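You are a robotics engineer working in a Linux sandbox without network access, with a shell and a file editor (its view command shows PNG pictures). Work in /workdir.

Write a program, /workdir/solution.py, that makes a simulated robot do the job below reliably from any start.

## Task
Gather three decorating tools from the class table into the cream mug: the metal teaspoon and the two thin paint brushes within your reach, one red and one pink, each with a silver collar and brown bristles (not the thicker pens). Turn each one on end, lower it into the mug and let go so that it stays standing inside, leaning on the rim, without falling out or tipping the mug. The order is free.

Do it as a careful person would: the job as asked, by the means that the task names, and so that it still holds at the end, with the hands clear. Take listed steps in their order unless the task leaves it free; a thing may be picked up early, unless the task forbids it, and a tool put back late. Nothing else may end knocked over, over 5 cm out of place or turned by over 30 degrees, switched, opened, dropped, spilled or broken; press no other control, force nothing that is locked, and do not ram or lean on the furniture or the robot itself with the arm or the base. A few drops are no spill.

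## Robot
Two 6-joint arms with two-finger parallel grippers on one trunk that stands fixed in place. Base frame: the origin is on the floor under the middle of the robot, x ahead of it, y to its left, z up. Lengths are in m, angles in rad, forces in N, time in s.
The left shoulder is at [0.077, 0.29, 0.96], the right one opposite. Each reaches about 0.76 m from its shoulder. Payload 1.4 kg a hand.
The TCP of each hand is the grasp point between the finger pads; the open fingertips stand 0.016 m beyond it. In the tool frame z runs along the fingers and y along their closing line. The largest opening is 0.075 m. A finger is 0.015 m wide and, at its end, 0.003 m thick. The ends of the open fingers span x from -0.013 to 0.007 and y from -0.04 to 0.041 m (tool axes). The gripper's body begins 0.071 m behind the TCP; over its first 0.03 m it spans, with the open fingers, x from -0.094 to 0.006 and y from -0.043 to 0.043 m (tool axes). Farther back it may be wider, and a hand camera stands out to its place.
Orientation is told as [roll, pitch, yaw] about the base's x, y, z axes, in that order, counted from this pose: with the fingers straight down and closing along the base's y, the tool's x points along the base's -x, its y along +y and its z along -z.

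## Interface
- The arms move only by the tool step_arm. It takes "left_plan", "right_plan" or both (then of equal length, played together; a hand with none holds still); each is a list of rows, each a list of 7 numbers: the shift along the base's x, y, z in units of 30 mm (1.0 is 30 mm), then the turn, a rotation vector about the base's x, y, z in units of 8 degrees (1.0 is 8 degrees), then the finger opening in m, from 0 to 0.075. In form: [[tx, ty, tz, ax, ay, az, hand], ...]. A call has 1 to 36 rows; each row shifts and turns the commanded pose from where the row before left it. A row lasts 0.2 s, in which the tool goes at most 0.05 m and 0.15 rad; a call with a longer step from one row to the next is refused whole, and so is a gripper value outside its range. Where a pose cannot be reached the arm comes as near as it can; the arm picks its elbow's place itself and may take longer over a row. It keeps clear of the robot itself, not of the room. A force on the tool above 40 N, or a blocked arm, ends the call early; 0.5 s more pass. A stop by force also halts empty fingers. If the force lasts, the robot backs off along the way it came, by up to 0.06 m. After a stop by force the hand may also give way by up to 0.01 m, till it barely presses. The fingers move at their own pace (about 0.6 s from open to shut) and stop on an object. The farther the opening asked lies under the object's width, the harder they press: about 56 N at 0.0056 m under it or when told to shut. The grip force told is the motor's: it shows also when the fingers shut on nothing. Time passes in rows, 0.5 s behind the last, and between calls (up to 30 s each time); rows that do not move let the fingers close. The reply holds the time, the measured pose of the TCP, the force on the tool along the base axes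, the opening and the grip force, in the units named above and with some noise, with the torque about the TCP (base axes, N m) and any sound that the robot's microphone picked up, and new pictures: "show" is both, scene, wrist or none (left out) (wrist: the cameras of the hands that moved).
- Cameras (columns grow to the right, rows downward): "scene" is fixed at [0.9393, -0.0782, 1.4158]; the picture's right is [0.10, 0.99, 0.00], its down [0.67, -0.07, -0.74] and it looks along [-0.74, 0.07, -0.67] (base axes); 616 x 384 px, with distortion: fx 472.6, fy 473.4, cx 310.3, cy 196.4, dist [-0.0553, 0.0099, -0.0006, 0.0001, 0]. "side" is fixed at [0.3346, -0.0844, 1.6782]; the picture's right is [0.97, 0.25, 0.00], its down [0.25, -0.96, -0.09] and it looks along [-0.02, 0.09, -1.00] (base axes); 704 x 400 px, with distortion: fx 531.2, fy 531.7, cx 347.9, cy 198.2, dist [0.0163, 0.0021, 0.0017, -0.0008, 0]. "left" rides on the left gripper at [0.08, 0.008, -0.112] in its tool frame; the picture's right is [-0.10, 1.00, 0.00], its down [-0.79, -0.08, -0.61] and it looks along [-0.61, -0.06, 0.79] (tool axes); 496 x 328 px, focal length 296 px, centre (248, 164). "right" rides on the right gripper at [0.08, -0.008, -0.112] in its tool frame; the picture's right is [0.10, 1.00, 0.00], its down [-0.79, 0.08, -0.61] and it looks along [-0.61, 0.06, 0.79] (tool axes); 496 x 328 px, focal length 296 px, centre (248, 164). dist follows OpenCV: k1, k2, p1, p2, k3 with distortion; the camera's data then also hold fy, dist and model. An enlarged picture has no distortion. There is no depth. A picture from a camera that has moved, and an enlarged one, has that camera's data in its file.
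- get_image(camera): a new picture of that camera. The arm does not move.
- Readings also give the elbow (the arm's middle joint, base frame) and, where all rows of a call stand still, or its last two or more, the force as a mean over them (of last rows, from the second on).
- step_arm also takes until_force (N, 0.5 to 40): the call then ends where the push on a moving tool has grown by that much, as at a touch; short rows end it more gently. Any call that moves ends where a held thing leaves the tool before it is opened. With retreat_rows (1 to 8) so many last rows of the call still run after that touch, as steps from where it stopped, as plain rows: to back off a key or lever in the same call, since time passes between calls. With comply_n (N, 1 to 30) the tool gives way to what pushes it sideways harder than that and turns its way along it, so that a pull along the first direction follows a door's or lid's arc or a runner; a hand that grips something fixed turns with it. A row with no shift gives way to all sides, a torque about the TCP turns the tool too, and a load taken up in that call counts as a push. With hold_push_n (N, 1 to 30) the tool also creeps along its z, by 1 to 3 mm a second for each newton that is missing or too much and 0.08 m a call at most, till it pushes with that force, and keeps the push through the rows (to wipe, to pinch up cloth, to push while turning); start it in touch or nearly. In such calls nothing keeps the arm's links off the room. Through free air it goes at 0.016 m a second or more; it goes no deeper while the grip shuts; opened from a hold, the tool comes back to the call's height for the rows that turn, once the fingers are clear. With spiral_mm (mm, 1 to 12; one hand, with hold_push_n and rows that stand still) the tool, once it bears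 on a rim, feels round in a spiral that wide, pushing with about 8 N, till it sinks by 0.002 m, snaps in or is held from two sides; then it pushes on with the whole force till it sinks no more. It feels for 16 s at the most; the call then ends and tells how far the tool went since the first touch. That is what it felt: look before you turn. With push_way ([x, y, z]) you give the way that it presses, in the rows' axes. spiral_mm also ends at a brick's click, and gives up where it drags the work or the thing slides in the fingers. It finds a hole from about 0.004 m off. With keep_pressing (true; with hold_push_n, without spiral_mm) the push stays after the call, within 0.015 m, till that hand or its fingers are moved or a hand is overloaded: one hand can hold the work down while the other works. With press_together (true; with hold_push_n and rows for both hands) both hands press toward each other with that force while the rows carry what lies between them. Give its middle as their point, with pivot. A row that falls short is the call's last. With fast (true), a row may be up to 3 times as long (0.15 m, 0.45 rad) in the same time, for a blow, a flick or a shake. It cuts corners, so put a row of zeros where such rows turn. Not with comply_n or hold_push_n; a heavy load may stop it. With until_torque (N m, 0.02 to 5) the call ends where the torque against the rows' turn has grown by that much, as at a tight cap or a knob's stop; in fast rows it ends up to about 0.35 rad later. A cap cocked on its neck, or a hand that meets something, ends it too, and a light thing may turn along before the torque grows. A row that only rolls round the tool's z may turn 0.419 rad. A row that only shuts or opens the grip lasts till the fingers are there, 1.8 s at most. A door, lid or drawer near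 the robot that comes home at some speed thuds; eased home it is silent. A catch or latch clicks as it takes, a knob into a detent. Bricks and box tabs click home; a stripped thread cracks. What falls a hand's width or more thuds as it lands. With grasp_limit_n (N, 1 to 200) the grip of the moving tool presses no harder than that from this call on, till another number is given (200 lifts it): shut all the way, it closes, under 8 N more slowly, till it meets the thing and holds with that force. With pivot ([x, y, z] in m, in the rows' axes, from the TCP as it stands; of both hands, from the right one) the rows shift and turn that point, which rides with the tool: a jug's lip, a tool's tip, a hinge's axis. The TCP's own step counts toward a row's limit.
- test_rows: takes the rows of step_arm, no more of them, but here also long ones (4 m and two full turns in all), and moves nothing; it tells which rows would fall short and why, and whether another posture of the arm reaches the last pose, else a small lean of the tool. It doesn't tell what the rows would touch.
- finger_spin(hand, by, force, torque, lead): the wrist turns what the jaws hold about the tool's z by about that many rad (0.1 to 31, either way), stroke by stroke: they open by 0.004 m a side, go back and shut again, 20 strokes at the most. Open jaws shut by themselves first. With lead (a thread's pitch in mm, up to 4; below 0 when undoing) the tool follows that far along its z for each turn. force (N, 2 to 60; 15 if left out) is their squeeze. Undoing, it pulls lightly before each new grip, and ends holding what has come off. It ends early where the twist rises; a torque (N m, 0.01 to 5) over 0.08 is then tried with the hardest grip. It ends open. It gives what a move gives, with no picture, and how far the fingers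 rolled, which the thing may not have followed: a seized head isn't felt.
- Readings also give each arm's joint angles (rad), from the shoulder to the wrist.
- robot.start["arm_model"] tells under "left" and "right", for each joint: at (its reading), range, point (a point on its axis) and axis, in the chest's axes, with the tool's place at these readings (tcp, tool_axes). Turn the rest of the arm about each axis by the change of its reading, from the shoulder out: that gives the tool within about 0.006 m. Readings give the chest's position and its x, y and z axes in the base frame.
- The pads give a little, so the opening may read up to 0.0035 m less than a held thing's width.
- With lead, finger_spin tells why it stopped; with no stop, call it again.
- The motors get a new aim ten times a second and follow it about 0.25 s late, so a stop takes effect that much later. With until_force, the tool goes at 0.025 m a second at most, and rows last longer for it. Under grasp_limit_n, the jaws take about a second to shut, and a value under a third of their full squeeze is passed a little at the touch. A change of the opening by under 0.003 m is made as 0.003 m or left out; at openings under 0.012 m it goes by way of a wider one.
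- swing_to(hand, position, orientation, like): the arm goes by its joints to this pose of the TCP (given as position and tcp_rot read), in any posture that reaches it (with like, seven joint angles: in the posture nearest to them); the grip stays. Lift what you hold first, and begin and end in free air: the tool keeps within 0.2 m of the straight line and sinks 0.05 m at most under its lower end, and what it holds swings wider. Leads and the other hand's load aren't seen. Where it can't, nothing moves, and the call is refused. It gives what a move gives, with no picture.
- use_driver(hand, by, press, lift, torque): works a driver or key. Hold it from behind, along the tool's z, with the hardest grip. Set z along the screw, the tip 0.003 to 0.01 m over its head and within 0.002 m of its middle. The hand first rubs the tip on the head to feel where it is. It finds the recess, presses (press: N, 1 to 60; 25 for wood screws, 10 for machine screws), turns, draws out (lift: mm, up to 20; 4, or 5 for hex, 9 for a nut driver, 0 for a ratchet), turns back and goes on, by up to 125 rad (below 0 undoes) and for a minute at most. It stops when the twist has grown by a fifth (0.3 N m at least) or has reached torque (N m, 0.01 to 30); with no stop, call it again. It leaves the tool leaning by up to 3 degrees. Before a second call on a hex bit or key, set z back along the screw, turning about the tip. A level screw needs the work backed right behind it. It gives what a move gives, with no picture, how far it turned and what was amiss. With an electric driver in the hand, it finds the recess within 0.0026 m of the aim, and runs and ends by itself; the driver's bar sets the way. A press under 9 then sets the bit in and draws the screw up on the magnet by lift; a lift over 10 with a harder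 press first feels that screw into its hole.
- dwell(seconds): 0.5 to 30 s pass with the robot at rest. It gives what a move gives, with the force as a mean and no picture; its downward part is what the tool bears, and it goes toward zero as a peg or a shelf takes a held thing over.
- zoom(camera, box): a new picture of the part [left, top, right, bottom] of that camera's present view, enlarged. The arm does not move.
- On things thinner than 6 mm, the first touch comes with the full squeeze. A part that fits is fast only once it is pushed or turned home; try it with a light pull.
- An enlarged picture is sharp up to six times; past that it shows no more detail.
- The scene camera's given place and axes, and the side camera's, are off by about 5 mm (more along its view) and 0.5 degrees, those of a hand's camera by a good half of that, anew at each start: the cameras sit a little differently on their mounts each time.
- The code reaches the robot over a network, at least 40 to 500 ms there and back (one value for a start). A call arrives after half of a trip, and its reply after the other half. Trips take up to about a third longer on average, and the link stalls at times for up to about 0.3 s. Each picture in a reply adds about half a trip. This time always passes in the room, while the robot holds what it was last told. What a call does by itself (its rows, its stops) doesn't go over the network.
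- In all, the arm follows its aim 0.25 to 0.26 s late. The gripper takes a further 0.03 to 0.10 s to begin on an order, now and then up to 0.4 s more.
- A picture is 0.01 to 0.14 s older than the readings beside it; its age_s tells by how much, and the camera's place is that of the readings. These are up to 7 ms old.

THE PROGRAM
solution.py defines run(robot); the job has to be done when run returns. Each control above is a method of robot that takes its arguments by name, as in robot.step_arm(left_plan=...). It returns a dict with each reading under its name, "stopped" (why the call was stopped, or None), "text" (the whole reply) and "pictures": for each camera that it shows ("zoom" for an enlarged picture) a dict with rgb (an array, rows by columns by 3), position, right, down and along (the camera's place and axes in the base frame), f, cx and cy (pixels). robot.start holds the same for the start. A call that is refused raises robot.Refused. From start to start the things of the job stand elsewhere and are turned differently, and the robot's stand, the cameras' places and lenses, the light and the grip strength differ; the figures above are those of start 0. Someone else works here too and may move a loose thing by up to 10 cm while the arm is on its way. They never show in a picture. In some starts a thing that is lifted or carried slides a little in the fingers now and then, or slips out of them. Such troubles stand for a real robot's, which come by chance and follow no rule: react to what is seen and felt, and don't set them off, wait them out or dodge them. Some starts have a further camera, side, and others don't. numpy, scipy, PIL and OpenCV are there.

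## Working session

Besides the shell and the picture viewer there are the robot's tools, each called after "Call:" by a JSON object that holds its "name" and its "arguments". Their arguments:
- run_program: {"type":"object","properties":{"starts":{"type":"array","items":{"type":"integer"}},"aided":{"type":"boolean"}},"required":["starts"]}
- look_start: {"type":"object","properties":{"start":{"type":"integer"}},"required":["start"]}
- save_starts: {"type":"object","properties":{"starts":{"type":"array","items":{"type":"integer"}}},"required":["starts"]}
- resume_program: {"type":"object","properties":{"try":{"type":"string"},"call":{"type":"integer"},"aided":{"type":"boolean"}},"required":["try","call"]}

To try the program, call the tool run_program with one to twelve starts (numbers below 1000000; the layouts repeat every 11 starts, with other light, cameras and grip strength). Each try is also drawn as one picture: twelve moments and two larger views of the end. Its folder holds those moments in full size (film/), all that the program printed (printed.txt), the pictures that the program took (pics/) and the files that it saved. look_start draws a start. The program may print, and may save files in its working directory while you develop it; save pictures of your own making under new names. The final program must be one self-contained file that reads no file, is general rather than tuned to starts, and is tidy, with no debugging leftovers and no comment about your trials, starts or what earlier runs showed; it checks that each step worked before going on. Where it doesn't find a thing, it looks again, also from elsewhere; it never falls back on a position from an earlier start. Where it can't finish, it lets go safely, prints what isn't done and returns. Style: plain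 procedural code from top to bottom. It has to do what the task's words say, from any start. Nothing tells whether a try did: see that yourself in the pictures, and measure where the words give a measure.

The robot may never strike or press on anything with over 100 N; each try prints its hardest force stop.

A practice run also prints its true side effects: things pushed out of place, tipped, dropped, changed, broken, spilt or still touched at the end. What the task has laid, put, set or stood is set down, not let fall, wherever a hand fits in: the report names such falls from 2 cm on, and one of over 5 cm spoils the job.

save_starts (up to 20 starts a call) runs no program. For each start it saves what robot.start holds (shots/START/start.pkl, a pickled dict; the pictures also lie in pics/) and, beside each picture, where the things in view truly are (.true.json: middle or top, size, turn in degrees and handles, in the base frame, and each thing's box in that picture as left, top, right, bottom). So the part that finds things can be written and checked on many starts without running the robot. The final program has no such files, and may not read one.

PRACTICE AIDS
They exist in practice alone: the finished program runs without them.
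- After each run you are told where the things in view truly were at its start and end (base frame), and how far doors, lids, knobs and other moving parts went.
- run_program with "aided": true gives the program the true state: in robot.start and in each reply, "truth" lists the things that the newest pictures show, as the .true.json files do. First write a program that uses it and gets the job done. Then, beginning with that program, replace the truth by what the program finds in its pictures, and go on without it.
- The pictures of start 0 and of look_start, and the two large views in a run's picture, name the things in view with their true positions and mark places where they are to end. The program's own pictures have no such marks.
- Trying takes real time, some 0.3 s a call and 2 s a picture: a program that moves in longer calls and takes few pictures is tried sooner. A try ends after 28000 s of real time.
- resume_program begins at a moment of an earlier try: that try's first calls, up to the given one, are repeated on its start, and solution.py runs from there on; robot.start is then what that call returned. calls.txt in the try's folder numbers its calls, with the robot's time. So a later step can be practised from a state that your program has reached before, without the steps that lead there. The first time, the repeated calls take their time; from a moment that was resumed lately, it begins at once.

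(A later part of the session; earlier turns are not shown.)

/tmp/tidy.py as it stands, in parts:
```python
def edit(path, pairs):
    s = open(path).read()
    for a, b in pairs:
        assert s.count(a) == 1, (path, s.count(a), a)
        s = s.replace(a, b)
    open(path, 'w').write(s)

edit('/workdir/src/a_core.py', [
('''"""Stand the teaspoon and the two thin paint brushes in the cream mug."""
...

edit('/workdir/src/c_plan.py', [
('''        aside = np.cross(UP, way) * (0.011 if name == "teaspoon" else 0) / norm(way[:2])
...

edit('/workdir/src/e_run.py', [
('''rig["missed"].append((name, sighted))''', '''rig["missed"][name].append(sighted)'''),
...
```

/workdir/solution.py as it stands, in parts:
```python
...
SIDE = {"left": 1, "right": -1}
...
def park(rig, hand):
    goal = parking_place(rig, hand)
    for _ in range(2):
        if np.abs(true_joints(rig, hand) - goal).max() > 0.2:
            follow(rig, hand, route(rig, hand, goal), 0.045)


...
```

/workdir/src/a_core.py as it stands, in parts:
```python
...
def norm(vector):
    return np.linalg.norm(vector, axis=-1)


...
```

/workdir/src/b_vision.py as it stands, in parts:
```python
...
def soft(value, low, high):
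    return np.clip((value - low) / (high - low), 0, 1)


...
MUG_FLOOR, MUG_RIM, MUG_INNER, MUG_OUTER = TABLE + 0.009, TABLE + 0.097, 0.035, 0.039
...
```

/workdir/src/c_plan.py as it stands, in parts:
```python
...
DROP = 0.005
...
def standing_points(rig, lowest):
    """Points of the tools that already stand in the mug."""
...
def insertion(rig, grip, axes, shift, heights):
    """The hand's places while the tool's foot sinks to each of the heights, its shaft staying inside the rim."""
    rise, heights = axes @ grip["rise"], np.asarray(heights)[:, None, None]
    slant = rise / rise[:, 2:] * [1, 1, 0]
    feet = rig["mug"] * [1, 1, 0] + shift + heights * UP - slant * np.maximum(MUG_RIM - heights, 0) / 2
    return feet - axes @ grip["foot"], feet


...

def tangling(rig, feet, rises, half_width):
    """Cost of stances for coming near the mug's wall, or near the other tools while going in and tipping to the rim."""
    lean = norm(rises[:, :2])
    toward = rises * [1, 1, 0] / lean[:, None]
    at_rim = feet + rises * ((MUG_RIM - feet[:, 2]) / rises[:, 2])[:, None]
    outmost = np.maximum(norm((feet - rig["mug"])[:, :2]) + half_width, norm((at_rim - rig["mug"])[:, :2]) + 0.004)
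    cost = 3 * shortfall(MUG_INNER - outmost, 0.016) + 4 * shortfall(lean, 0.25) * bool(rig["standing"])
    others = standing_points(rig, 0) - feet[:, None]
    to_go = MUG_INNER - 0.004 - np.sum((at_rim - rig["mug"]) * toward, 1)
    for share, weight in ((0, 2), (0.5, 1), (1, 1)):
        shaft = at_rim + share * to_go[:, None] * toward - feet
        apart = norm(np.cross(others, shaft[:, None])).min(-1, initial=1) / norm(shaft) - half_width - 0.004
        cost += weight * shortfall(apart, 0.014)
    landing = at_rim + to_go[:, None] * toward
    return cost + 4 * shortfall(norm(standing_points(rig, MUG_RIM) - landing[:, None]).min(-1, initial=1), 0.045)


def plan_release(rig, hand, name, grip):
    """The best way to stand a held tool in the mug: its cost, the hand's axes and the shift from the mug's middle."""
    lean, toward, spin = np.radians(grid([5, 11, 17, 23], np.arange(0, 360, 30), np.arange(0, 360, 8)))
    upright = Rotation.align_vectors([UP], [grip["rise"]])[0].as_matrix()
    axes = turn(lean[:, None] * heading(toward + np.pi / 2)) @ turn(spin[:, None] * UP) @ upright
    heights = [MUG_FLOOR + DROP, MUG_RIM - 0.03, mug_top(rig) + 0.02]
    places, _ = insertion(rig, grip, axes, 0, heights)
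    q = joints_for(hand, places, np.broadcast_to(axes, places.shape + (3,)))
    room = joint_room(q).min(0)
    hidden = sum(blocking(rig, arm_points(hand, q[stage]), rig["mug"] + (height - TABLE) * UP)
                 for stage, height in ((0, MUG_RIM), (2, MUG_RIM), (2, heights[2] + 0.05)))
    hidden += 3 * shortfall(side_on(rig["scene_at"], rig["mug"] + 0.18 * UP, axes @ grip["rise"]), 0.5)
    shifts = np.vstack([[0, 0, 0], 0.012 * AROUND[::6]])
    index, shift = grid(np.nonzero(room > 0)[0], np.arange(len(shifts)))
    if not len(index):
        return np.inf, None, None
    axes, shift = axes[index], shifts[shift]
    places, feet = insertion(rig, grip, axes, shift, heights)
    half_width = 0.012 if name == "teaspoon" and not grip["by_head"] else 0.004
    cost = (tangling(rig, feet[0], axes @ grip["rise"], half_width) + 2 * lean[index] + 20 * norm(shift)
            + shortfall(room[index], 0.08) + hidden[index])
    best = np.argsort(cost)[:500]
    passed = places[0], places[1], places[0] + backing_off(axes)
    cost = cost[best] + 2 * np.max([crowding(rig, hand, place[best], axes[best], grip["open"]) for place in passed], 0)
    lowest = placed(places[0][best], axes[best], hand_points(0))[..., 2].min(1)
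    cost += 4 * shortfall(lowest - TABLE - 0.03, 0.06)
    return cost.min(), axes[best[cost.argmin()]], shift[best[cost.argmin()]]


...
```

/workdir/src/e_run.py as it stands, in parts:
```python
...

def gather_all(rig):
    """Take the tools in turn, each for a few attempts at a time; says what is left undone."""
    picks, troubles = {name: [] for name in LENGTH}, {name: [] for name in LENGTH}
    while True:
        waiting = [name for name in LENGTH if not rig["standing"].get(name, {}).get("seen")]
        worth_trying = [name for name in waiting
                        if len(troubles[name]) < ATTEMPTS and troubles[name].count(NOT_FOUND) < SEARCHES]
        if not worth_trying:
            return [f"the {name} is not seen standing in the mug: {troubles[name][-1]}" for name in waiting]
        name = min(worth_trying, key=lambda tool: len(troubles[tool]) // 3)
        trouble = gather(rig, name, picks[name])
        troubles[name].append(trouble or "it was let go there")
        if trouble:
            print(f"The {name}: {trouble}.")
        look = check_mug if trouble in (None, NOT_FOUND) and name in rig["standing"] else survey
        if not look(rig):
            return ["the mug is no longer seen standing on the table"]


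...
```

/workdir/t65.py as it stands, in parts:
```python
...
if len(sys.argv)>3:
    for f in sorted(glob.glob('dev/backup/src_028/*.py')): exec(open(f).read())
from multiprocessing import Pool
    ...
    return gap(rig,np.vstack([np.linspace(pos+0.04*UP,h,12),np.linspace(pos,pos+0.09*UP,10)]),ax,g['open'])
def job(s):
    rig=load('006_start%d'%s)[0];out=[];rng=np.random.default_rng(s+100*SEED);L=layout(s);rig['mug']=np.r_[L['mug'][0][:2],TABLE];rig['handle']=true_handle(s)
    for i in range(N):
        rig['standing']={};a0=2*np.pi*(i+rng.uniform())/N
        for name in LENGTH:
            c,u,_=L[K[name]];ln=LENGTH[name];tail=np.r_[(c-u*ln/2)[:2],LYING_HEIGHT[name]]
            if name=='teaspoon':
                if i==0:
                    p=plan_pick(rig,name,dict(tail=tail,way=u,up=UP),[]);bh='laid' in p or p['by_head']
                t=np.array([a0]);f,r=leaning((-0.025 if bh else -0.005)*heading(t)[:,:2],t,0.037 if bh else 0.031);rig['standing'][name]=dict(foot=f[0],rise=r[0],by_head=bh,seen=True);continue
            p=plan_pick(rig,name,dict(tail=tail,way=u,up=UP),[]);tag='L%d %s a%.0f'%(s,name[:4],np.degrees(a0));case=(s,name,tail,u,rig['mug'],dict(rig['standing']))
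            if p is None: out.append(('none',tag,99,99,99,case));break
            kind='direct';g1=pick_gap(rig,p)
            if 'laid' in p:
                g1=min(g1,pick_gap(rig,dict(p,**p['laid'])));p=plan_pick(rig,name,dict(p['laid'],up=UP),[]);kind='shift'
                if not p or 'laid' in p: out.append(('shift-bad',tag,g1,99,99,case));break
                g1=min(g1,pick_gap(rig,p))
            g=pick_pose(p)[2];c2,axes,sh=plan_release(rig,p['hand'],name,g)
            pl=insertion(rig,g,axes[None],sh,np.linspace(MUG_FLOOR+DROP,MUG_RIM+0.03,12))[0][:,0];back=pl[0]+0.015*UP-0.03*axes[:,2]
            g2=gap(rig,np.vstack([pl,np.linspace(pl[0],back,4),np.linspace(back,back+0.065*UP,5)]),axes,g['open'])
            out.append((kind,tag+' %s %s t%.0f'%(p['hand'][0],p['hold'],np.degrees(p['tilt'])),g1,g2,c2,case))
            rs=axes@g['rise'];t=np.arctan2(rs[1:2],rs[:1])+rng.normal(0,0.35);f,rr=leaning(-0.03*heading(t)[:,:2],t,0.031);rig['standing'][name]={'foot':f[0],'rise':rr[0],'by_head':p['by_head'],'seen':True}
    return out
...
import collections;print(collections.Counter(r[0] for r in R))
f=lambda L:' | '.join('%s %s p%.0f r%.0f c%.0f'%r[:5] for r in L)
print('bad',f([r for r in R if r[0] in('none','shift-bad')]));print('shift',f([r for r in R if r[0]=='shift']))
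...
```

```bash
cd /workdir && python3 - <<'E'
s=open('t65.py').read()
s=s.replace("dev/backup/src_028/","dev/backup/src_036/")
s=s.replace("g1,g2,c2,case))\n            rs=","g1,g2,c2,case,stance(rig,g,axes,sh)))\n            rs=")
s=s.replace("def job(s):","""def stance(rig,g,axes,sh):
    f=insertion(rig,g,axes[None],sh,[MUG_FLOOR+DROP])[1][0,0];r=axes@g['rise'];o=standing_points(rig,0)-f
    return -1000*(f-rig['mug'])[:2]@r[:2]/norm(r[:2]),1000*norm((f-rig['mug'])[:2]),1000*norm(np.cross(o,r)).min(),g['by_head']
def job(s):""")
s=s[:s.index("f=lambda L:")]+"""for n in('red ','pink'):
    X=[r for r in R if len(r)>6 and n in r[1]];a=np.array([r[6] for r in X],float);P=lambda v:np.percentile(v,[0,10,50,100]).round().astype(int)
    print(n,len(X),'behind<14: %d (head down %d of %d)'%((a[:,0]<14).sum(),((a[:,0]<14)&(a[:,3]==0)).sum(),(a[:,3]==0).sum()),'behind',P(a[:,0]),'foot r',P(a[:,1]),'shaft gap',P(a[:,2]),'pick gap',P([r[2] for r in X])[:2],'rel gap',P([r[3] for r in X])[:2],'cost',P([r[4] for r in X]))
"""
open('t79.py','w').write(s)
exec(open('/tmp/tidy.py').read().split("edit('/workdir")[0])
edit('/workdir/src/c_plan.py',[
('''def tangling(rig, feet, rises, half_width):
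    """Cost of stances for coming near the mug's wall, or near the other tools while going in and tipping to the rim."""
    lean = norm(rises[:, :2])
''','''def stance_cost(rig, name, by_head, feet, rises):
    """Cost of stances for coming near the mug's wall, or near the other tools while going in and tipping to the rim.

    A brush's foot belongs well behind the middle: from there it slides to the wall at once and not some time later.
    """
    half_width = 0.012 if name == "teaspoon" and not by_head else 0.004
    lean = norm(rises[:, :2])
'''),
('''    others = standing_points(rig, 0) - feet[:, None]
''','''    if name != "teaspoon":
        cost += 3 * soft(np.sum((rig["mug"] - feet) * toward, 1), 0.018, 0.006)
    others = standing_points(rig, 0) - feet[:, None]
'''),
('''    half_width = 0.012 if name == "teaspoon" and not grip["by_head"] else 0.004
    cost = (tangling(rig, feet[0], axes @ grip["rise"], half_width) + 2 * lean[index] + 20 * norm(shift)
''','''    cost = (stance_cost(rig, name, grip["by_head"], feet[0], axes @ grip["rise"]) + 2 * lean[index] + 20 * norm(shift)
''')])
E
time python3 t79.py 8 1 old; python3 t79.py 8 1
```

```text
Counter({'direct': 175, 'shift': 1})
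red  88 behind<14: 42 (head down 26 of 55) behind [-8 -2 14 23] foot r [ 4  8 17 24] shaft gap [ 9 10 13 19] pick gap [21 30] rel gap [23 25] cost [2 2 3 6]
pink 88 behind<14: 72 (head down 21 of 24) behind [-8 -2  8 24] foot r [ 4  6 14 26] shaft gap [ 5  8 10 12] pick gap [ 71 114] rel gap [16 25] cost [ 3  4  4 15]
Counter({'direct': 172, 'shift': 4})
red  88 behind<14: 1 (head down 1 of 54) behind [13 18 18 23] foot r [17 19 19 24] shaft gap [10 12 13 19] pick gap [17 30] rel gap [22 24] cost [2 3 4 6]
pink 88 behind<14: 11 (head down 5 of 24) behind [ 2 13 18 24] foot r [ 6 17 21 26] shaft gap [ 6  8 10 12] pick gap [ 71 117] rel gap [16 25] cost [ 4  4  5 15]
real	1m34.831s
user	2m47.217s
sys	0m1.591s
```

```bash
cd /workdir && python3 - <<'E'
exec(open('/tmp/tidy.py').read().split("edit('/workdir")[0])
edit('/workdir/src/e_run.py',[
('''def gather_all(rig):
''','''def let_settle(rig):
    """Give the tools in the mug time to come to rest, with the hands clear of them."""
    for hand in SIDE:
        park(rig, hand)
    rig["robot"].dwell(seconds=30)


def gather_all(rig):
'''),
('''            print(f"The {name}: {trouble}.")
''','''            print(f"The {name}: {trouble}.")
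        elif waiting == [name]:
            let_settle(rig)
''')])
E
cat build.py | head -30; grep -n "dwell\|__getattr__" dev/*.py | head; python3 build.py dev/trace.py; awk 'length>120' src/*.py
```

```text
import sys,glob
src=''.join(open(f).read().rstrip('\n')+'\n\n\n' for f in sorted(glob.glob('src/*.py'))).rstrip('\n')+'\n'
for f in sys.argv[1:]: src+='\n\n'+open(f).read()
if len(sys.argv)>1: src+='\n\n'+open('dev/record.py').read()
open('solution.py','w').write(src)
compile(src,'solution.py','exec')
print(len(src.splitlines()),'lines')
dev/record.py:8:    def __getattr__(s, name):
dev/watch.py:5:        now = robot.dwell(seconds=wait)["time"]
1626 lines
```

Call:
{"name": "run_program", "arguments": {"starts": [3006,4001,4002,4003,4004,4005,4006,4007,4008,4009,4010,4011], "aided": true}}

```text
start 3006: the program ran to its end; ended at 286 s after 164 calls; force stops 0; side effects: none; picture: runs/041_start3006/film.png
truly, at the start (base frame, m): paint brush middle [0.515, 0.319, 0.733], turned 16.0 degrees; desk mug top [0.504, 0.002, 0.739], turned -91.0 degrees; paint brush middle [0.522, 0.15, 0.733], turned -166.0 degrees; teaspoon middle [0.581, -0.177, 0.739], turned -172.0 degrees; mug middle [0.504, -0.016, 0.779], turned -91.0 degrees; work mat middle [0.583, -0.076, 0.731], turned 0.0 degrees; white paper sheet middle [0.579, 0.478, 0.73], its own corners [[0.487, 0.348, 0.73], [0.677, 0.353, 0.73], [0.671, 0.608, 0.73], [0.481, 0.603, 0.73]], 100% lying open
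truly, at the end (base frame, m): paint brush middle [0.492, -0.006, 0.803], turned 54.0 degrees; desk mug top [0.504, 0.002, 0.739], turned -91.0 degrees; paint brush middle [0.512, 0.003, 0.795], turned 16.0 degrees; teaspoon middle [0.524, -0.014, 0.805], turned -45.0 degrees
truly, parts that move: cupcake box lid turns from 0 (shut) to 125 (open) degrees: -0 at the start, -0 to -0 on the way, -0 at the end; plain cupcake box lid turns from 0 (shut) to 125 (open) degrees: 143.2 at the start, 143.2 to 143.2 on the way, 143.2 at the end
. handle2 [-90]
teas r bowl t31 r0 h0.45 n0.50 o27.3 m0 held0.28 d4 o27.3 m0 held0.24 d3 o27.3 m0 m3 L3 T2:0.34
red  l collar t31 r0 h0.88 n0.86 o3.9 m0 held0.94 d5 o3.9 m0 held0.95 d2 o3.9 m0 m0 L10 R2:0.44 T2:0.32
The teaspoon and both brushes stand in the mug.
pink l tail t24 r0 h0.77 n0.72 o2.7 m0 held0.80 d6 o2.7 m0 held0.76 d1 o2.7 m1 m1 L24 R2:0.36 P2:0.56 T2:0.31
cpu 44.4

start 4001: the program ran to its end; ended at 368 s after 192 calls; force stops 0; side effects: none; picture: runs/041_start4001/film.png
truly, at the start (base frame, m): paint brush middle [0.262, 0.193, 0.733], turned 60.0 degrees; desk mug top [0.417, -0.061, 0.739], turned 134.0 degrees; paint brush middle [0.37, 0.17, 0.733], turned -177.0 degrees; teaspoon middle [0.575, -0.1, 0.739], turned 65.0 degrees; mug middle [0.405, -0.048, 0.779], turned 134.0 degrees; dusting pouch middle [0.335, 0.353, 0.78], turned 125.0 degrees; fluted pastry cutter middle [0.391, 0.312, 0.748], turned 45.0 degrees; cornflour pot middle [0.335, 0.353, 0.749], turned 45.0 degrees; large round pastry cutter middle [0.469, 0.266, 0.745], turned 45.0 degrees; white paper sheet middle [0.142, 0.323, 0.73], its own corners [[0.17, 0.166, 0.73], [0.3, 0.304, 0.73], [0.115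, 0.48, 0.73], [-0.015, 0.342, 0.73]], 100% lying open; work mat middle [0.537, -0.066, 0.731], turned 45.0 degrees; plain cupcake middle [0.257, 0.462, 0.763], turned -68.0 degrees; buttercream tub lid middle [0.467, 0.424, 0.772], turned 145.0 degrees; glass ramekin middle [0.557, 0.303, 0.749], turned 45.0 degrees; dusting pouch middle [0.617, 0.152, 0.774], turned 85.0 degrees; buttercream tub middle [0.467, 0.424, 0.751], turned 145.0 degrees
truly, at the end (base frame, m): paint brush middle [0.416, -0.046, 0.803], turned 69.0 degrees; desk mug top [0.418, -0.061, 0.739], turned 134.0 degrees; paint brush middle [0.417, -0.069, 0.794], turned 84.0 degrees; teaspoon middle [0.436, -0.075, 0.803], turned 151.0 degrees; cupcake box lid middle [0.266, 0.518, 0.793], turned to -0.0 degrees (shut 0.0, open 125.0); plain cupcake middle [0.259, 0.574, 0.763], turned -145.0 degrees; plain cupcake middle [0.202, 0.519, 0.763], turned 138.0 degrees; cupcake box middle [0.258, 0.518, 0.765], turned 44.0 degrees; plain cupcake middle [0.314, 0.517, 0.763], turned 9.0 degrees; plain cupcake middle [0.257, 0.462, 0.763], turned -68.0 degrees; large mint fondant bag middle [0.011, 0.677, 0.74], turned 135.0 degrees; dusting pouch middle [0.335, 0.353, 0.78], turned 125.0 degrees; gel pen middle [0.463, 0.605, 0.735], turned 37.0 degrees
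truly, parts that move: cupcake box lid turns from 0 (shut) to 125 (open) degrees: -0 at the start, -0 to -0 on the way, -0 at the end
. handle2 [130]
teas r handle t31 r0 h0.44 n0.31 o7.0 m1 held0.46 d2 o7.0 m0 held0.27 d1 o7.0 m1 m1 L12 T2:0.21
red  l tail t-10 r0 h0.93 n0.47 o3.0 m1 held0.80 d8 o3.0 m0 held0.78 d2 o3.0 m0 m1 L19 R2:0.65 T2:0.19
The pink brush: it no longer lay where it had been seen.
pink l collar t24 r-16 h0.84 n0.32 h0.29
The teaspoon and both brushes stand in the mug.
pink l collar t31 r-20 h0.85 n0.79 o3.7 m0 held0.86 d4 o3.7 m0 held0.89 d2 o3.7 m0 m0 L22 R2:0.42 P2:0.51 T2:0.18
cpu 70.0

start 4002: the program ran to its end; ended at 352 s after 207 calls; force stops 0; side effects: none; picture: runs/041_start4002/film.png
truly, at the start (base frame, m): paint brush middle [0.492, 0.172, 0.733], turned -28.0 degrees; paint brush middle [0.585, 0.023, 0.733], turned -161.0 degrees; teaspoon middle [0.627, -0.235, 0.739], turned 88.0 degrees; mug middle [0.539, -0.107, 0.779], turned 3.0 degrees; work mat middle [0.583, -0.176, 0.731], turned 0.0 degrees; white paper sheet middle [0.579, 0.378, 0.73], its own corners [[0.487, 0.248, 0.73], [0.677, 0.253, 0.73], [0.671, 0.508, 0.73], [0.481, 0.503, 0.73]], 100% lying open; wooden rolling pin middle [0.585, 0.584, 0.743], turned 4.0 degrees; wooden rolling pin middle [0.71, -0.179, 0.743], turned 80.0 degrees; mobile phone middle [0.556, 0.662, 0.734], turned 4.0 degrees
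truly, at the end (base frame, m): paint brush middle [0.512, -0.092, 0.803], turned -92.0 degrees; desk mug top [0.521, -0.106, 0.739], turned 3.0 degrees; paint brush middle [0.517, -0.114, 0.795], turned -89.0 degrees; teaspoon middle [0.539, -0.124, 0.804], turned 129.0 degrees
truly, parts that move: cupcake box lid turns from 0 (shut) to 125 (open) degrees: -0 at the start, -0 to -0 on the way, -0 at the end
. handle2 [0]
The teaspoon: it had to be laid down nearer first.
teas r neck t24 r-14 h0.51 n0.54 o4.3
teas r handle t38 r0 h0.51 n0.48 o7.2 m3 held0.26 d3 o7.2 m3 held0.38 d4 o7.2 m2 m4 L6 T2:0.23
red  r collar t31 r-8 h0.86 n0.85 o4.0 m1 held0.80 d4 o4.0 m1 held0.85 d4 o4.0 m1 m1 L9 R2:0.64 T2:0.21
The teaspoon and both brushes stand in the mug.
pink l tail t24 r0 h0.72 n0.72 o2.9 m2 held0.97 d8 o2.9 m1 held0.90 d5 o2.9 m1 m1 L22 R2:0.44 P2:0.31 T2:0.21
cpu 57.4

start 4003: the program ran to its end; ended at 358 s after 176 calls; force stops 0; side effects: none; picture: runs/041_start4003/film.png
truly, at the start (base frame, m): paint brush middle [0.412, 0.157, 0.733], turned 178.0 degrees; paint brush middle [0.424, -0.008, 0.733], turned 32.0 degrees; teaspoon middle [0.485, -0.291, 0.739], turned 84.0 degrees; mug middle [0.368, -0.172, 0.779], turned 118.0 degrees; work mat middle [0.433, -0.226, 0.731], turned 0.0 degrees; wooden rolling pin middle [0.56, -0.229, 0.743], turned 80.0 degrees; yellow fondant bag middle [0.647, -0.269, 0.74], turned 2.0 degrees; wooden rolling pin middle [0.435, 0.534, 0.743], turned 4.0 degrees; white paper sheet middle [0.429, 0.328, 0.73], its own corners [[0.337, 0.198, 0.73], [0.527, 0.203, 0.73], [0.521, 0.458, 0.73], [0.331, 0.453, 0.73]], 100% lying open; dusting pouch middle [0.644, -0.128, 0.774], turned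 40.0 degrees; cornflour pot middle [0.644, -0.128, 0.749], turned 0.0 degrees; mobile phone middle [0.406, 0.612, 0.734], turned 4.0 degrees; plain cupcake middle [0.61, 0.424, 0.763], turned 93.0 degrees; plain cupcake middle [0.608, 0.345, 0.763], turned -113.0 degrees; cupcake box lid middle [0.654, 0.379, 0.793], turned to -0.0 degrees (shut 0.0, open 125.0); dusting pouch middle [0.587, 0.213, 0.78], turned 80.0 degrees
truly, at the end (base frame, m): paint brush middle [0.362, -0.182, 0.803], turned -173.0 degrees; paint brush middle [0.374, -0.196, 0.794], turned 92.0 degrees; teaspoon middle [0.389, -0.208, 0.804], turned 115.0 degrees; mobile phone middle [0.406, 0.612, 0.734], turned 4.0 degrees; wooden rolling pin middle [0.435, 0.534, 0.743], turned 4.0 degrees; mobile phone middle [0.399, 0.752, 0.734], turned -1.0 degrees
truly, parts that move: cupcake box lid turns from 0 (shut) to 125 (open) degrees: -0 at the start, -0 to -0 on the way, -0 at the end; plain cupcake box lid turns from 0 (shut) to 125 (open) degrees: 143.2 at the start, 143.2 to 143.2 on the way, 143.2 at the end
. handle2 [120]
teas r handle t31 r0 h0.66 n0.54 o6.8 m3 held0.19 d3 o6.8 m1 held0.15 d6 o6.8 m1 m2 L11 T2:0.23
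The red brush: it no longer lay where it had been seen.
red  l collar t-10 r-8 h0.86 n0.06 h0.04
red  r tail t31 r0 h0.74 n0.71 o2.9 m1 held0.80 d5 o2.9 m1 held0.78 d3 o2.9 m1 m2 L18 R2:0.70 T2:0.20
The teaspoon and both brushes stand in the mug.
pink l collar t10 r0 h0.89 n0.89 o4.3 m1 held0.65 d6 o4.3 m2 held0.64 d1 o4.3 m0 m5 L17 R2:0.58 P2:0.60 T2:0.18
cpu 54.1

start 4004: the program ran to its end; ended at 295 s after 170 calls; force stops 0; side effects: none; picture: runs/041_start4004/film.png
truly, at the start (base frame, m): paint brush middle [0.29, 0.136, 0.733], turned 59.0 degrees; desk mug top [0.428, -0.025, 0.739], turned 20.0 degrees; paint brush middle [0.397, 0.128, 0.733], turned 47.0 degrees; teaspoon middle [0.532, -0.138, 0.739], turned 7.0 degrees; dusting pouch middle [0.335, 0.353, 0.78], turned 125.0 degrees; fluted pastry cutter middle [0.391, 0.312, 0.748], turned 45.0 degrees; large round pastry cutter middle [0.469, 0.266, 0.745], turned 45.0 degrees; cornflour pot middle [0.335, 0.353, 0.749], turned 45.0 degrees; mug middle [0.445, -0.019, 0.779], turned 20.0 degrees; buttercream tub lid middle [0.467, 0.424, 0.772], turned 145.0 degrees; glass ramekin middle [0.557, 0.303, 0.749], turned 45.0 degrees; white paper sheet middle [0.142, 0.323, 0.73], its own corners [[0.17, 0.166, 0.73], [0.3, 0.304, 0.73], [0.115, 0.48, 0.73], [-0.015, 0.342, 0.73]], 100% lying open; buttercream tub middle [0.467, 0.424, 0.751], turned 145.0 degrees; plain cupcake middle [0.257, 0.462, 0.763], turned -68.0 degrees; dusting pouch middle [0.617, 0.152, 0.774], turned 85.0 degrees; work mat middle [0.537, -0.066, 0.731], turned 45.0 degrees
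truly, at the end (base frame, m): paint brush middle [0.424, -0.01, 0.803], turned 80.0 degrees; desk mug top [0.428, -0.024, 0.739], turned 21.0 degrees; paint brush middle [0.431, -0.032, 0.795], turned -72.0 degrees; teaspoon middle [0.449, -0.036, 0.804], turned 150.0 degrees; cupcake box lid middle [0.266, 0.518, 0.793], turned to -0.0 degrees (shut 0.0, open 125.0); plain cupcake middle [0.259, 0.574, 0.763], turned -145.0 degrees; plain cupcake middle [0.202, 0.519, 0.763], turned 138.0 degrees; cupcake box middle [0.258, 0.518, 0.765], turned 44.0 degrees; plain cupcake middle [0.314, 0.517, 0.763], turned 9.0 degrees; plain cupcake middle [0.257, 0.462, 0.763], turned -68.0 degrees; large mint fondant bag middle [0.011, 0.677, 0.74], turned 135.0 degrees; dusting pouch middle [0.335, 0.353, 0.78], turned 125.0 degrees; wooden rolling pin middle [0.001, 0.473, 0.743], turned 49.0 degrees; gel pen middle [0.463, 0.605, 0.735], turned 37.0 degrees; bottle photo prop middle [0.306, 0.82, 0.732], turned 41.0 degrees
truly, parts that move: cupcake box lid turns from 0 (shut) to 125 (open) degrees: -0 at the start, -0 to -0 on the way, -0 at the end
. handle2 [20]
teas r handle t31 r0 h0.47 n0.42 o6.5 m1 held0.45 d5 o6.5 m0 held0.32 d3 o6.5 m0 m0 L12 T2:0.18
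red  l collar t-10 r0 h0.81 n0.57 o4.0 m1 held0.74 d5 o4.0 m0 held0.61 d6 o4.0 m0 m0 L19 R2:0.60 T2:0.17
The teaspoon and both brushes stand in the mug.
pink l collar t24 r-4 h0.91 n0.83 o3.7 m1 held0.92 d8 o3.7 m0 held0.89 d4 o3.7 m0 m0 L20 R2:0.45 P2:0.49 T2:0.16
cpu 56.1

start 4005: the program ran to its end; ended at 322 s after 174 calls; force stops 0; side effects: none; picture: runs/041_start4005/film.png
truly, at the start (base frame, m): paint brush middle [0.306, 0.213, 0.733], turned 8.0 degrees; desk mug top [0.346, -0.034, 0.738], turned 122.0 degrees; paint brush middle [0.409, 0.127, 0.733], turned -107.0 degrees; teaspoon middle [0.517, -0.127, 0.739], turned 119.0 degrees; mug middle [0.335, -0.018, 0.778], turned 122.0 degrees; dusting pouch middle [0.335, 0.353, 0.78], turned 125.0 degrees; fluted pastry cutter middle [0.391, 0.312, 0.748], turned 45.0 degrees; cornflour pot middle [0.335, 0.353, 0.749], turned 45.0 degrees; large round pastry cutter middle [0.469, 0.267, 0.745], turned 45.0 degrees; work mat middle [0.537, -0.066, 0.731], turned 45.0 degrees; buttercream tub lid middle [0.467, 0.425, 0.772], turned 145.0 degrees; white paper sheet middle [0.142, 0.323, 0.73], its own corners [[0.17, 0.166, 0.73], [0.3, 0.304, 0.73], [0.115, 0.48, 0.73], [-0.016, 0.342, 0.73]], 100% lying open; plain cupcake middle [0.257, 0.462, 0.763], turned -68.0 degrees; buttercream tub middle [0.467, 0.425, 0.751], turned 145.0 degrees; glass ramekin middle [0.557, 0.304, 0.749], turned 45.0 degrees; cupcake box lid middle [0.266, 0.518, 0.793], turned to -0.0 degrees (shut 0.0, open 125.0)
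truly, at the end (base frame, m): paint brush middle [0.351, -0.047, 0.804], turned -31.0 degrees; desk mug top [0.346, -0.034, 0.738], turned 122.0 degrees; paint brush middle [0.336, -0.034, 0.793], turned 27.0 degrees; teaspoon middle [0.332, -0.009, 0.803], turned -66.0 degrees; cupcake box lid middle [0.266, 0.518, 0.793], turned to -0.0 degrees (shut 0.0, open 125.0); plain cupcake middle [0.259, 0.574, 0.763], turned -145.0 degrees; plain cupcake middle [0.202, 0.519, 0.763], turned 138.0 degrees; cupcake box middle [0.258, 0.518, 0.765], turned 44.0 degrees; plain cupcake middle [0.314, 0.517, 0.763], turned 9.0 degrees; plain cupcake middle [0.257, 0.462, 0.763], turned -68.0 degrees; large mint fondant bag middle [0.011, 0.677, 0.74], turned 135.0 degrees; wooden rolling pin middle [0.001, 0.473, 0.743], turned 49.0 degrees; dusting pouch middle [0.335, 0.353, 0.78], turned 125.0 degrees; bottle photo prop middle [0.306, 0.82, 0.732], turned 41.0 degrees
truly, parts that move: cupcake box lid turns from 0 (shut) to 125 (open) degrees: -0 at the start, -0 to -0 on the way, -0 at the end
. handle2 [120, -150]
The teaspoon: it no longer lay where it had been seen.
teas r bowl t31 r0 h0.70 n0.00 h0.00
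teas r handle t38 r-1 h0.37 n0.43 o7.4 m3 held0.14 d6 o7.4 m0 held0.15 d10 o7.4 m1 m3 L4 T2:0.14
red  l tail t31 r0 h0.70 n0.69 o3.0 m1 held0.86 d6 o3.0 m0 held0.89 d3 o3.0 m1 m1 L12 R2:0.59 T2:0.16
The teaspoon and both brushes stand in the mug.
pink l collar t-10 r0 h0.85 n0.51 o4.1 m0 held0.84 d4 o4.1 m0 held0.68 d4 o4.1 m1 m3 L26 R2:0.51 P2:0.43 T2:0.14
cpu 59.8

start 4006: the program ran to its end; ended at 387 s after 169 calls; force stops 0; side effects: none; picture: runs/041_start4006/film.png
truly, at the start (base frame, m): paint brush middle [0.64, 0.139, 0.733], turned 89.0 degrees; desk mug top [0.448, 0.021, 0.739], turned -45.0 degrees; paint brush middle [0.535, 0.17, 0.733], turned -156.0 degrees; teaspoon middle [0.346, -0.149, 0.739], turned -173.0 degrees; mug middle [0.461, 0.009, 0.779], turned -45.0 degrees; work mat middle [0.429, -0.113, 0.731], turned -45.0 degrees; wooden rolling pin middle [0.517, -0.205, 0.743], turned 35.0 degrees; yellow fondant bag middle [0.55, -0.294, 0.74], turned -43.0 degrees; dusting pouch middle [0.647, -0.192, 0.774], turned -5.0 degrees; cornflour pot middle [0.647, -0.192, 0.749], turned -45.0 degrees
truly, at the end (base frame, m): paint brush middle [0.438, 0.016, 0.803], turned -161.0 degrees; desk mug top [0.45, 0.025, 0.739], turned -45.0 degrees; paint brush middle [0.443, 0.032, 0.795], turned 101.0 degrees; teaspoon middle [0.457, 0.027, 0.798], turned -27.0 degrees; plain cupcake box lid middle [0.375, -0.577, 0.862], turned to 143.2 degrees (shut 0.0, open 125.0); plain cupcake middle [0.346, -0.689, 0.763], turned -45.0 degrees; plain cupcake middle [0.348, -0.768, 0.763], turned 109.0 degrees; plain cupcake box middle [0.387, -0.728, 0.765], turned 2.0 degrees; plain cupcake middle [0.425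, -0.687, 0.763], turned 32.0 degrees
truly, parts that move: plain cupcake box lid turns from 0 (shut) to 125 (open) degrees: 143.2 at the start, 143.2 to 143.2 on the way, 143.2 at the end
. handle2 [-40]
The teaspoon: it no longer lay where it had been seen.
teas r handle t-10 r0 h0.62 n0.08 h0.02
teas r bowl t24 r2 h0.68 n0.65 o27.3 m4 held0.20 d20 o27.3 m1 held0.21 d17 o27.3 m1 m0 L10 T2:0.17
red  l collar t38 r-4 h0.77 n0.61 o3.6 m1 held0.87 d7 o3.6 m0 held0.91 d2 o3.6 m0 m0 L9 R2:0.51 T2:0.09
The teaspoon and both brushes stand in the mug.
pink l collar t-10 r-16 h0.86 n0.54 o4.2 m1 held0.85 d7 o4.2 m1 held0.81 d1 o4.2 m0 m0 L23 R2:0.45 P2:0.45 T2:0.14
cpu 62.9

start 4007: the program ran to its end; ended at 340 s after 199 calls; force stops 0; side effects: none; picture: runs/041_start4007/film.png
truly, at the start (base frame, m): paint brush middle [0.515, 0.319, 0.733], turned 16.0 degrees; desk mug top [0.504, 0.002, 0.739], turned -91.0 degrees; paint brush middle [0.522, 0.15, 0.733], turned -166.0 degrees; teaspoon middle [0.581, -0.177, 0.739], turned -172.0 degrees; mug middle [0.504, -0.016, 0.779], turned -91.0 degrees; work mat middle [0.583, -0.076, 0.731], turned 0.0 degrees; white paper sheet middle [0.579, 0.478, 0.73], its own corners [[0.487, 0.348, 0.73], [0.677, 0.353, 0.73], [0.671, 0.608, 0.73], [0.481, 0.603, 0.73]], 100% lying open
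truly, at the end (base frame, m): paint brush middle [0.489, 0.008, 0.803], turned 13.0 degrees; desk mug top [0.505, 0.002, 0.739], turned -90.0 degrees; paint brush middle [0.498, -0.005, 0.794], turned -109.0 degrees; teaspoon middle [0.525, -0.013, 0.805], turned -36.0 degrees
truly, parts that move: plain cupcake box lid turns from 0 (shut) to 125 (open) degrees: 143.2 at the start, 143.2 to 143.2 on the way, 143.2 at the end; cupcake box lid turns from 0 (shut) to 125 (open) degrees: -0 at the start, -0 to -0 on the way, -0 at the end
. handle2 [-90]
teas r bowl t31 r0 h0.36 n0.44 o27.3 m1 held0.22 d7 o27.3 m0 held0.26 d1 o27.3 m0 m0 L1 T2:0.28
The red brush: it no longer lay where it had been seen.
red  r collar t38 r0 h0.82 n0.07 h0.03
red  l collar t24 r-8 h0.85 n0.88 o3.8 m1 held0.94 d3 o3.8 m0 held0.93 d1 o3.8 m0 m1 L18 R2:0.61 T2:0.30
The teaspoon and both brushes stand in the mug.
pink l tail t24 r0 h0.78 n0.71 o3.2 m1 held0.75 d2 o3.2 m1 held0.75 d3 o3.2 m1 m1 L16 R2:0.47 P2:0.45 T2:0.30
cpu 61.9

start 4008: the program ran to its end; ended at 284 s after 162 calls; force stops 0; side effects: none; picture: runs/041_start4008/film.png
truly, at the start (base frame, m): paint brush middle [0.298, 0.215, 0.733], turned 13.0 degrees; desk mug top [0.427, -0.043, 0.739], turned 70.0 degrees; paint brush middle [0.372, 0.072, 0.733], turned 51.0 degrees; teaspoon middle [0.523, -0.142, 0.739], turned -66.0 degrees; mug middle [0.433, -0.026, 0.779], turned 70.0 degrees; dusting pouch middle [0.335, 0.353, 0.78], turned 125.0 degrees; fluted pastry cutter middle [0.391, 0.312, 0.748], turned 45.0 degrees; work mat middle [0.537, -0.066, 0.731], turned 45.0 degrees; cornflour pot middle [0.335, 0.353, 0.749], turned 45.0 degrees; large round pastry cutter middle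 [0.469, 0.266, 0.745], turned 45.0 degrees; white paper sheet middle [0.142, 0.323, 0.73], its own corners [[0.17, 0.166, 0.73], [0.3, 0.304, 0.73], [0.115, 0.48, 0.73], [-0.015, 0.342, 0.73]], 100% lying open; plain cupcake middle [0.257, 0.462, 0.763], turned -68.0 degrees; buttercream tub lid middle [0.467, 0.424, 0.772], turned 145.0 degrees; dusting pouch middle [0.617, 0.152, 0.774], turned 85.0 degrees; glass ramekin middle [0.557, 0.303, 0.749], turned 45.0 degrees; wooden rolling pin middle [0.629, 0.022, 0.743], turned 125.0 degrees
truly, at the end (base frame, m): paint brush middle [0.427, -0.056, 0.803], turned -108.0 degrees; desk mug top [0.428, -0.042, 0.739], turned 71.0 degrees; paint brush middle [0.433, -0.035, 0.795], turned 41.0 degrees; teaspoon middle [0.415, -0.022, 0.805], turned 114.0 degrees; cupcake box lid middle [0.266, 0.518, 0.793], turned to -0.0 degrees (shut 0.0, open 125.0); plain cupcake middle [0.259, 0.574, 0.763], turned -145.0 degrees; plain cupcake middle [0.202, 0.519, 0.763], turned 138.0 degrees; cupcake box middle [0.258, 0.518, 0.765], turned 44.0 degrees; plain cupcake middle [0.314, 0.517, 0.763], turned 9.0 degrees; plain cupcake middle [0.257, 0.462, 0.763], turned -68.0 degrees; large mint fondant bag middle [0.011, 0.677, 0.74], turned 135.0 degrees; wooden rolling pin middle [0.001, 0.473, 0.743], turned 49.0 degrees; dusting pouch middle [0.335, 0.353, 0.78], turned 125.0 degrees
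truly, parts that move: cupcake box lid turns from 0 (shut) to 125 (open) degrees: -0 at the start, -0 to -0 on the way, -0 at the end
. handle2 [70]
teas r bowl t24 r-6 h0.42 n0.40 o27.2 m6 held0.48 d10 o27.2 m0 held0.42 d5 o27.2 m0 m1 L4 T2:0.27
red  l collar t24 r0 h0.84 n0.80 o3.9 m0 held0.86 d8 o3.9 m0 held0.86 d2 o3.9 m0 m1 L16 R2:0.41 T2:0.11
The teaspoon and both brushes stand in the mug.
pink l collar t-10 r0 h0.87 n0.55 o4.5 m1 held0.55 d9 o4.5 m0 held0.54 d2 o4.5 m0 m0 L25 R2:0.35 P2:0.43 T2:0.16
cpu 48.3

start 4009: the program ran to its end; ended at 362 s after 256 calls; force stops 0; side effects: none; picture: runs/041_start4009/film.png
truly, at the start (base frame, m): paint brush middle [0.339, 0.177, 0.733], turned 56.0 degrees; desk mug top [0.531, -0.014, 0.739], turned -118.0 degrees; paint brush middle [0.475, 0.175, 0.733], turned -70.0 degrees; teaspoon middle [0.646, -0.147, 0.739], turned -175.0 degrees; dusting pouch middle [0.406, 0.353, 0.78], turned 125.0 degrees; white paper sheet middle [0.213, 0.323, 0.73], its own corners [[0.24, 0.166, 0.73], [0.371, 0.304, 0.73], [0.186, 0.48, 0.73], [0.055, 0.342, 0.73]], 100% lying open; fluted pastry cutter middle [0.462, 0.312, 0.748], turned 45.0 degrees; cornflour pot middle [0.406, 0.353, 0.749], turned 45.0 degrees; mug middle [0.523, -0.029, 0.779], turned -118.0 degrees; large round pastry cutter middle [0.54, 0.266, 0.745], turned 45.0 degrees; plain cupcake middle [0.328, 0.462, 0.763], turned -68.0 degrees; cupcake box lid middle [0.337, 0.518, 0.793], turned to -0.0 degrees (shut 0.0, open 125.0); buttercream tub lid middle [0.538, 0.424, 0.772], turned 145.0 degrees; plain cupcake middle [0.273, 0.519, 0.763], turned 138.0 degrees; work mat middle [0.608, -0.066, 0.731], turned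 45.0 degrees; cupcake box middle [0.329, 0.518, 0.765], turned 44.0 degrees
truly, at the end (base frame, m): paint brush middle [0.536, 0.0, 0.803], turned 99.0 degrees; desk mug top [0.532, -0.015, 0.739], turned -118.0 degrees; paint brush middle [0.524, -0.006, 0.799], turned 32.0 degrees; teaspoon middle [0.524, -0.011, 0.795], turned -180.0 degrees; cupcake box lid middle [0.337, 0.518, 0.793], turned to -0.0 degrees (shut 0.0, open 125.0); plain cupcake middle [0.273, 0.519, 0.763], turned 138.0 degrees; plain cupcake middle [0.33, 0.574, 0.763], turned -145.0 degrees; cupcake box middle [0.329, 0.518, 0.765], turned 44.0 degrees; large mint fondant bag middle [0.082, 0.677, 0.74], turned 135.0 degrees; plain cupcake middle [0.328, 0.462, 0.763], turned -68.0 degrees; plain cupcake middle [0.385, 0.517, 0.763], turned 9.0 degrees; wooden rolling pin middle [0.072, 0.473, 0.743], turned 49.0 degrees; mobile phone middle [-0.005, 0.508, 0.734], turned 49.0 degrees; dusting pouch middle [0.053, 0.842, 0.776], turned 165.0 degrees
truly, parts that move: cupcake box lid turns from 0 (shut) to 125 (open) degrees: -0 at the start, -0 to -0 on the way, -0 at the end
. handle2 [-120]
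teas r bowl t31 r0 h0.44 n0.40 o27.4 m3 held0.38 d11 o27.4 m1 held0.36 d1 o27.4 m1 m0 L0 T2:0.13
The teaspoon: no hand can take it to the mug from where it lies.
The teaspoon: no hand can take it to the mug from where it lies.
red  l tail t31 r0 h0.72 n0.71 o2.7 m1 held0.84 d4 o2.7 m1 held0.81 d4 o2.7 m1 m0 L12 R2:0.49 T2:0.22
pink l collar t-10 r0 h0.75 n0.52 o4.2 m0 held0.96 d8 o4.2 m0 held0.93 d2 o4.2 m0 m0 L22 R2:0.50 P2:0.61 T2:0.16
The teaspoon: no hand can take it to the mug from where it lies.
The teaspoon: no hand can take it to the mug from where it lies.
The teaspoon: no hand can take it to the mug from where it lies.
The teaspoon: no hand can take it to the mug from where it lies.
The teaspoon: no hand can take it to the mug from where it lies.
The teaspoon: no hand can take it to the mug from where it lies.
Not done: the teaspoon is not seen standing in the mug: no hand can take it to the mug from where it lies.
cpu 121.4

start 4010: the program ran to its end; ended at 357 s after 198 calls; force stops 0; side effects: none; picture: runs/041_start4010/film.png
truly, at the start (base frame, m): paint brush middle [0.47, 0.178, 0.733], turned 14.0 degrees; desk mug top [0.454, -0.161, 0.739], turned 146.0 degrees; paint brush middle [0.527, 0.034, 0.733], turned 40.0 degrees; teaspoon middle [0.454, -0.271, 0.739], turned 164.0 degrees; mug middle [0.439, -0.151, 0.779], turned 146.0 degrees; work mat middle [0.483, -0.176, 0.731], turned 0.0 degrees; white paper sheet middle [0.479, 0.378, 0.73], its own corners [[0.387, 0.248, 0.73], [0.577, 0.253, 0.73], [0.571, 0.508, 0.73], [0.381, 0.503, 0.73]], 100% lying open; wooden rolling pin middle [0.485, 0.584, 0.743], turned 4.0 degrees; mobile phone middle [0.456, 0.662, 0.734], turned 4.0 degrees; wooden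 rolling pin middle [0.61, -0.179, 0.743], turned 80.0 degrees
truly, at the end (base frame, m): paint brush middle [0.47, -0.161, 0.803], turned -161.0 degrees; desk mug top [0.455, -0.16, 0.739], turned 147.0 degrees; paint brush middle [0.448, -0.155, 0.794], turned -29.0 degrees; teaspoon middle [0.458, -0.135, 0.805], turned 97.0 degrees
truly, parts that move: cupcake box lid turns from 0 (shut) to 125 (open) degrees: -0 at the start, -0 to -0 on the way, -0 at the end
. handle2 [150] . . . . . . . .
teas r bowl t24 r4 h0.63 n0.64 o27.3 m3 held0.41 d5 o27.3 m0 held0.31 d1 o27.3 m1 m2 L16 T2:0.33
red  r tail t31 r-6 h0.77 n0.78 o2.8 m2 held0.88 d5 o2.8 m0 held0.88 d2 o2.8 m1 m1 L9 R2:0.56 T2:0.24
The teaspoon and both brushes stand in the mug.
pink r tail t24 r6 h0.76 n0.74 o2.8 m1 held0.75 d8 o2.8 m0 held0.76 d1 o2.8 m0 m1 L18 R2:0.46 P2:0.47 T2:0.29
cpu 58.5

start 4011: the program ran to its end; ended at 322 s after 177 calls; force stops 0; side effects: none; picture: runs/041_start4011/film.png
truly, at the start (base frame, m): paint brush middle [0.556, 0.253, 0.733], turned 173.0 degrees; desk mug top [0.525, -0.045, 0.739], turned -106.0 degrees; paint brush middle [0.531, 0.138, 0.733], turned 44.0 degrees; teaspoon middle [0.564, -0.322, 0.738], turned -79.0 degrees; mug middle [0.52, -0.062, 0.779], turned -106.0 degrees; white paper sheet middle [0.579, 0.428, 0.73], its own corners [[0.487, 0.298, 0.73], [0.677, 0.303, 0.73], [0.671, 0.558, 0.73], [0.481, 0.553, 0.73]], 100% lying open; work mat middle [0.583, -0.126, 0.731], turned 0.0 degrees; wooden rolling pin middle [0.585, 0.634, 0.743], turned 4.0 degrees
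truly, at the end (base frame, m): paint brush middle [0.538, -0.037, 0.803], turned 60.0 degrees; desk mug top [0.525, -0.045, 0.739], turned -106.0 degrees; paint brush middle [0.522, -0.037, 0.794], turned -43.0 degrees; teaspoon middle [0.528, -0.023, 0.803], turned -87.0 degrees
truly, parts that move: plain cupcake box lid turns from 0 (shut) to 125 (open) degrees: 143.2 at the start, 143.2 to 143.2 on the way, 143.2 at the end; cupcake box lid turns from 0 (shut) to 125 (open) degrees: -0 at the start, -0 to -0 on the way, -0 at the end
. handle2 [-110]
teas r handle t31 r0 h0.43 n0.46 o7.2 m1 held0.19 d11 o7.2 m1 held0.17 d4 o7.2 m1 m3 L15 T2:0.25
red  r tail t31 r0 h0.80 n0.80 o3.0 m1 held0.83 d5 o3.0 m0 held0.81 d2 o3.0 m0 m1 L9 R2:0.71 T2:0.22
The teaspoon and both brushes stand in the mug.
pink l collar t24 r0 h0.88 n0.86 o4.0 m1 held0.77 d6 o4.0 m0 held0.78 d5 o4.0 m1 m0 L3 R2:0.59 P2:0.50 T2:0.14
cpu 51.2
```

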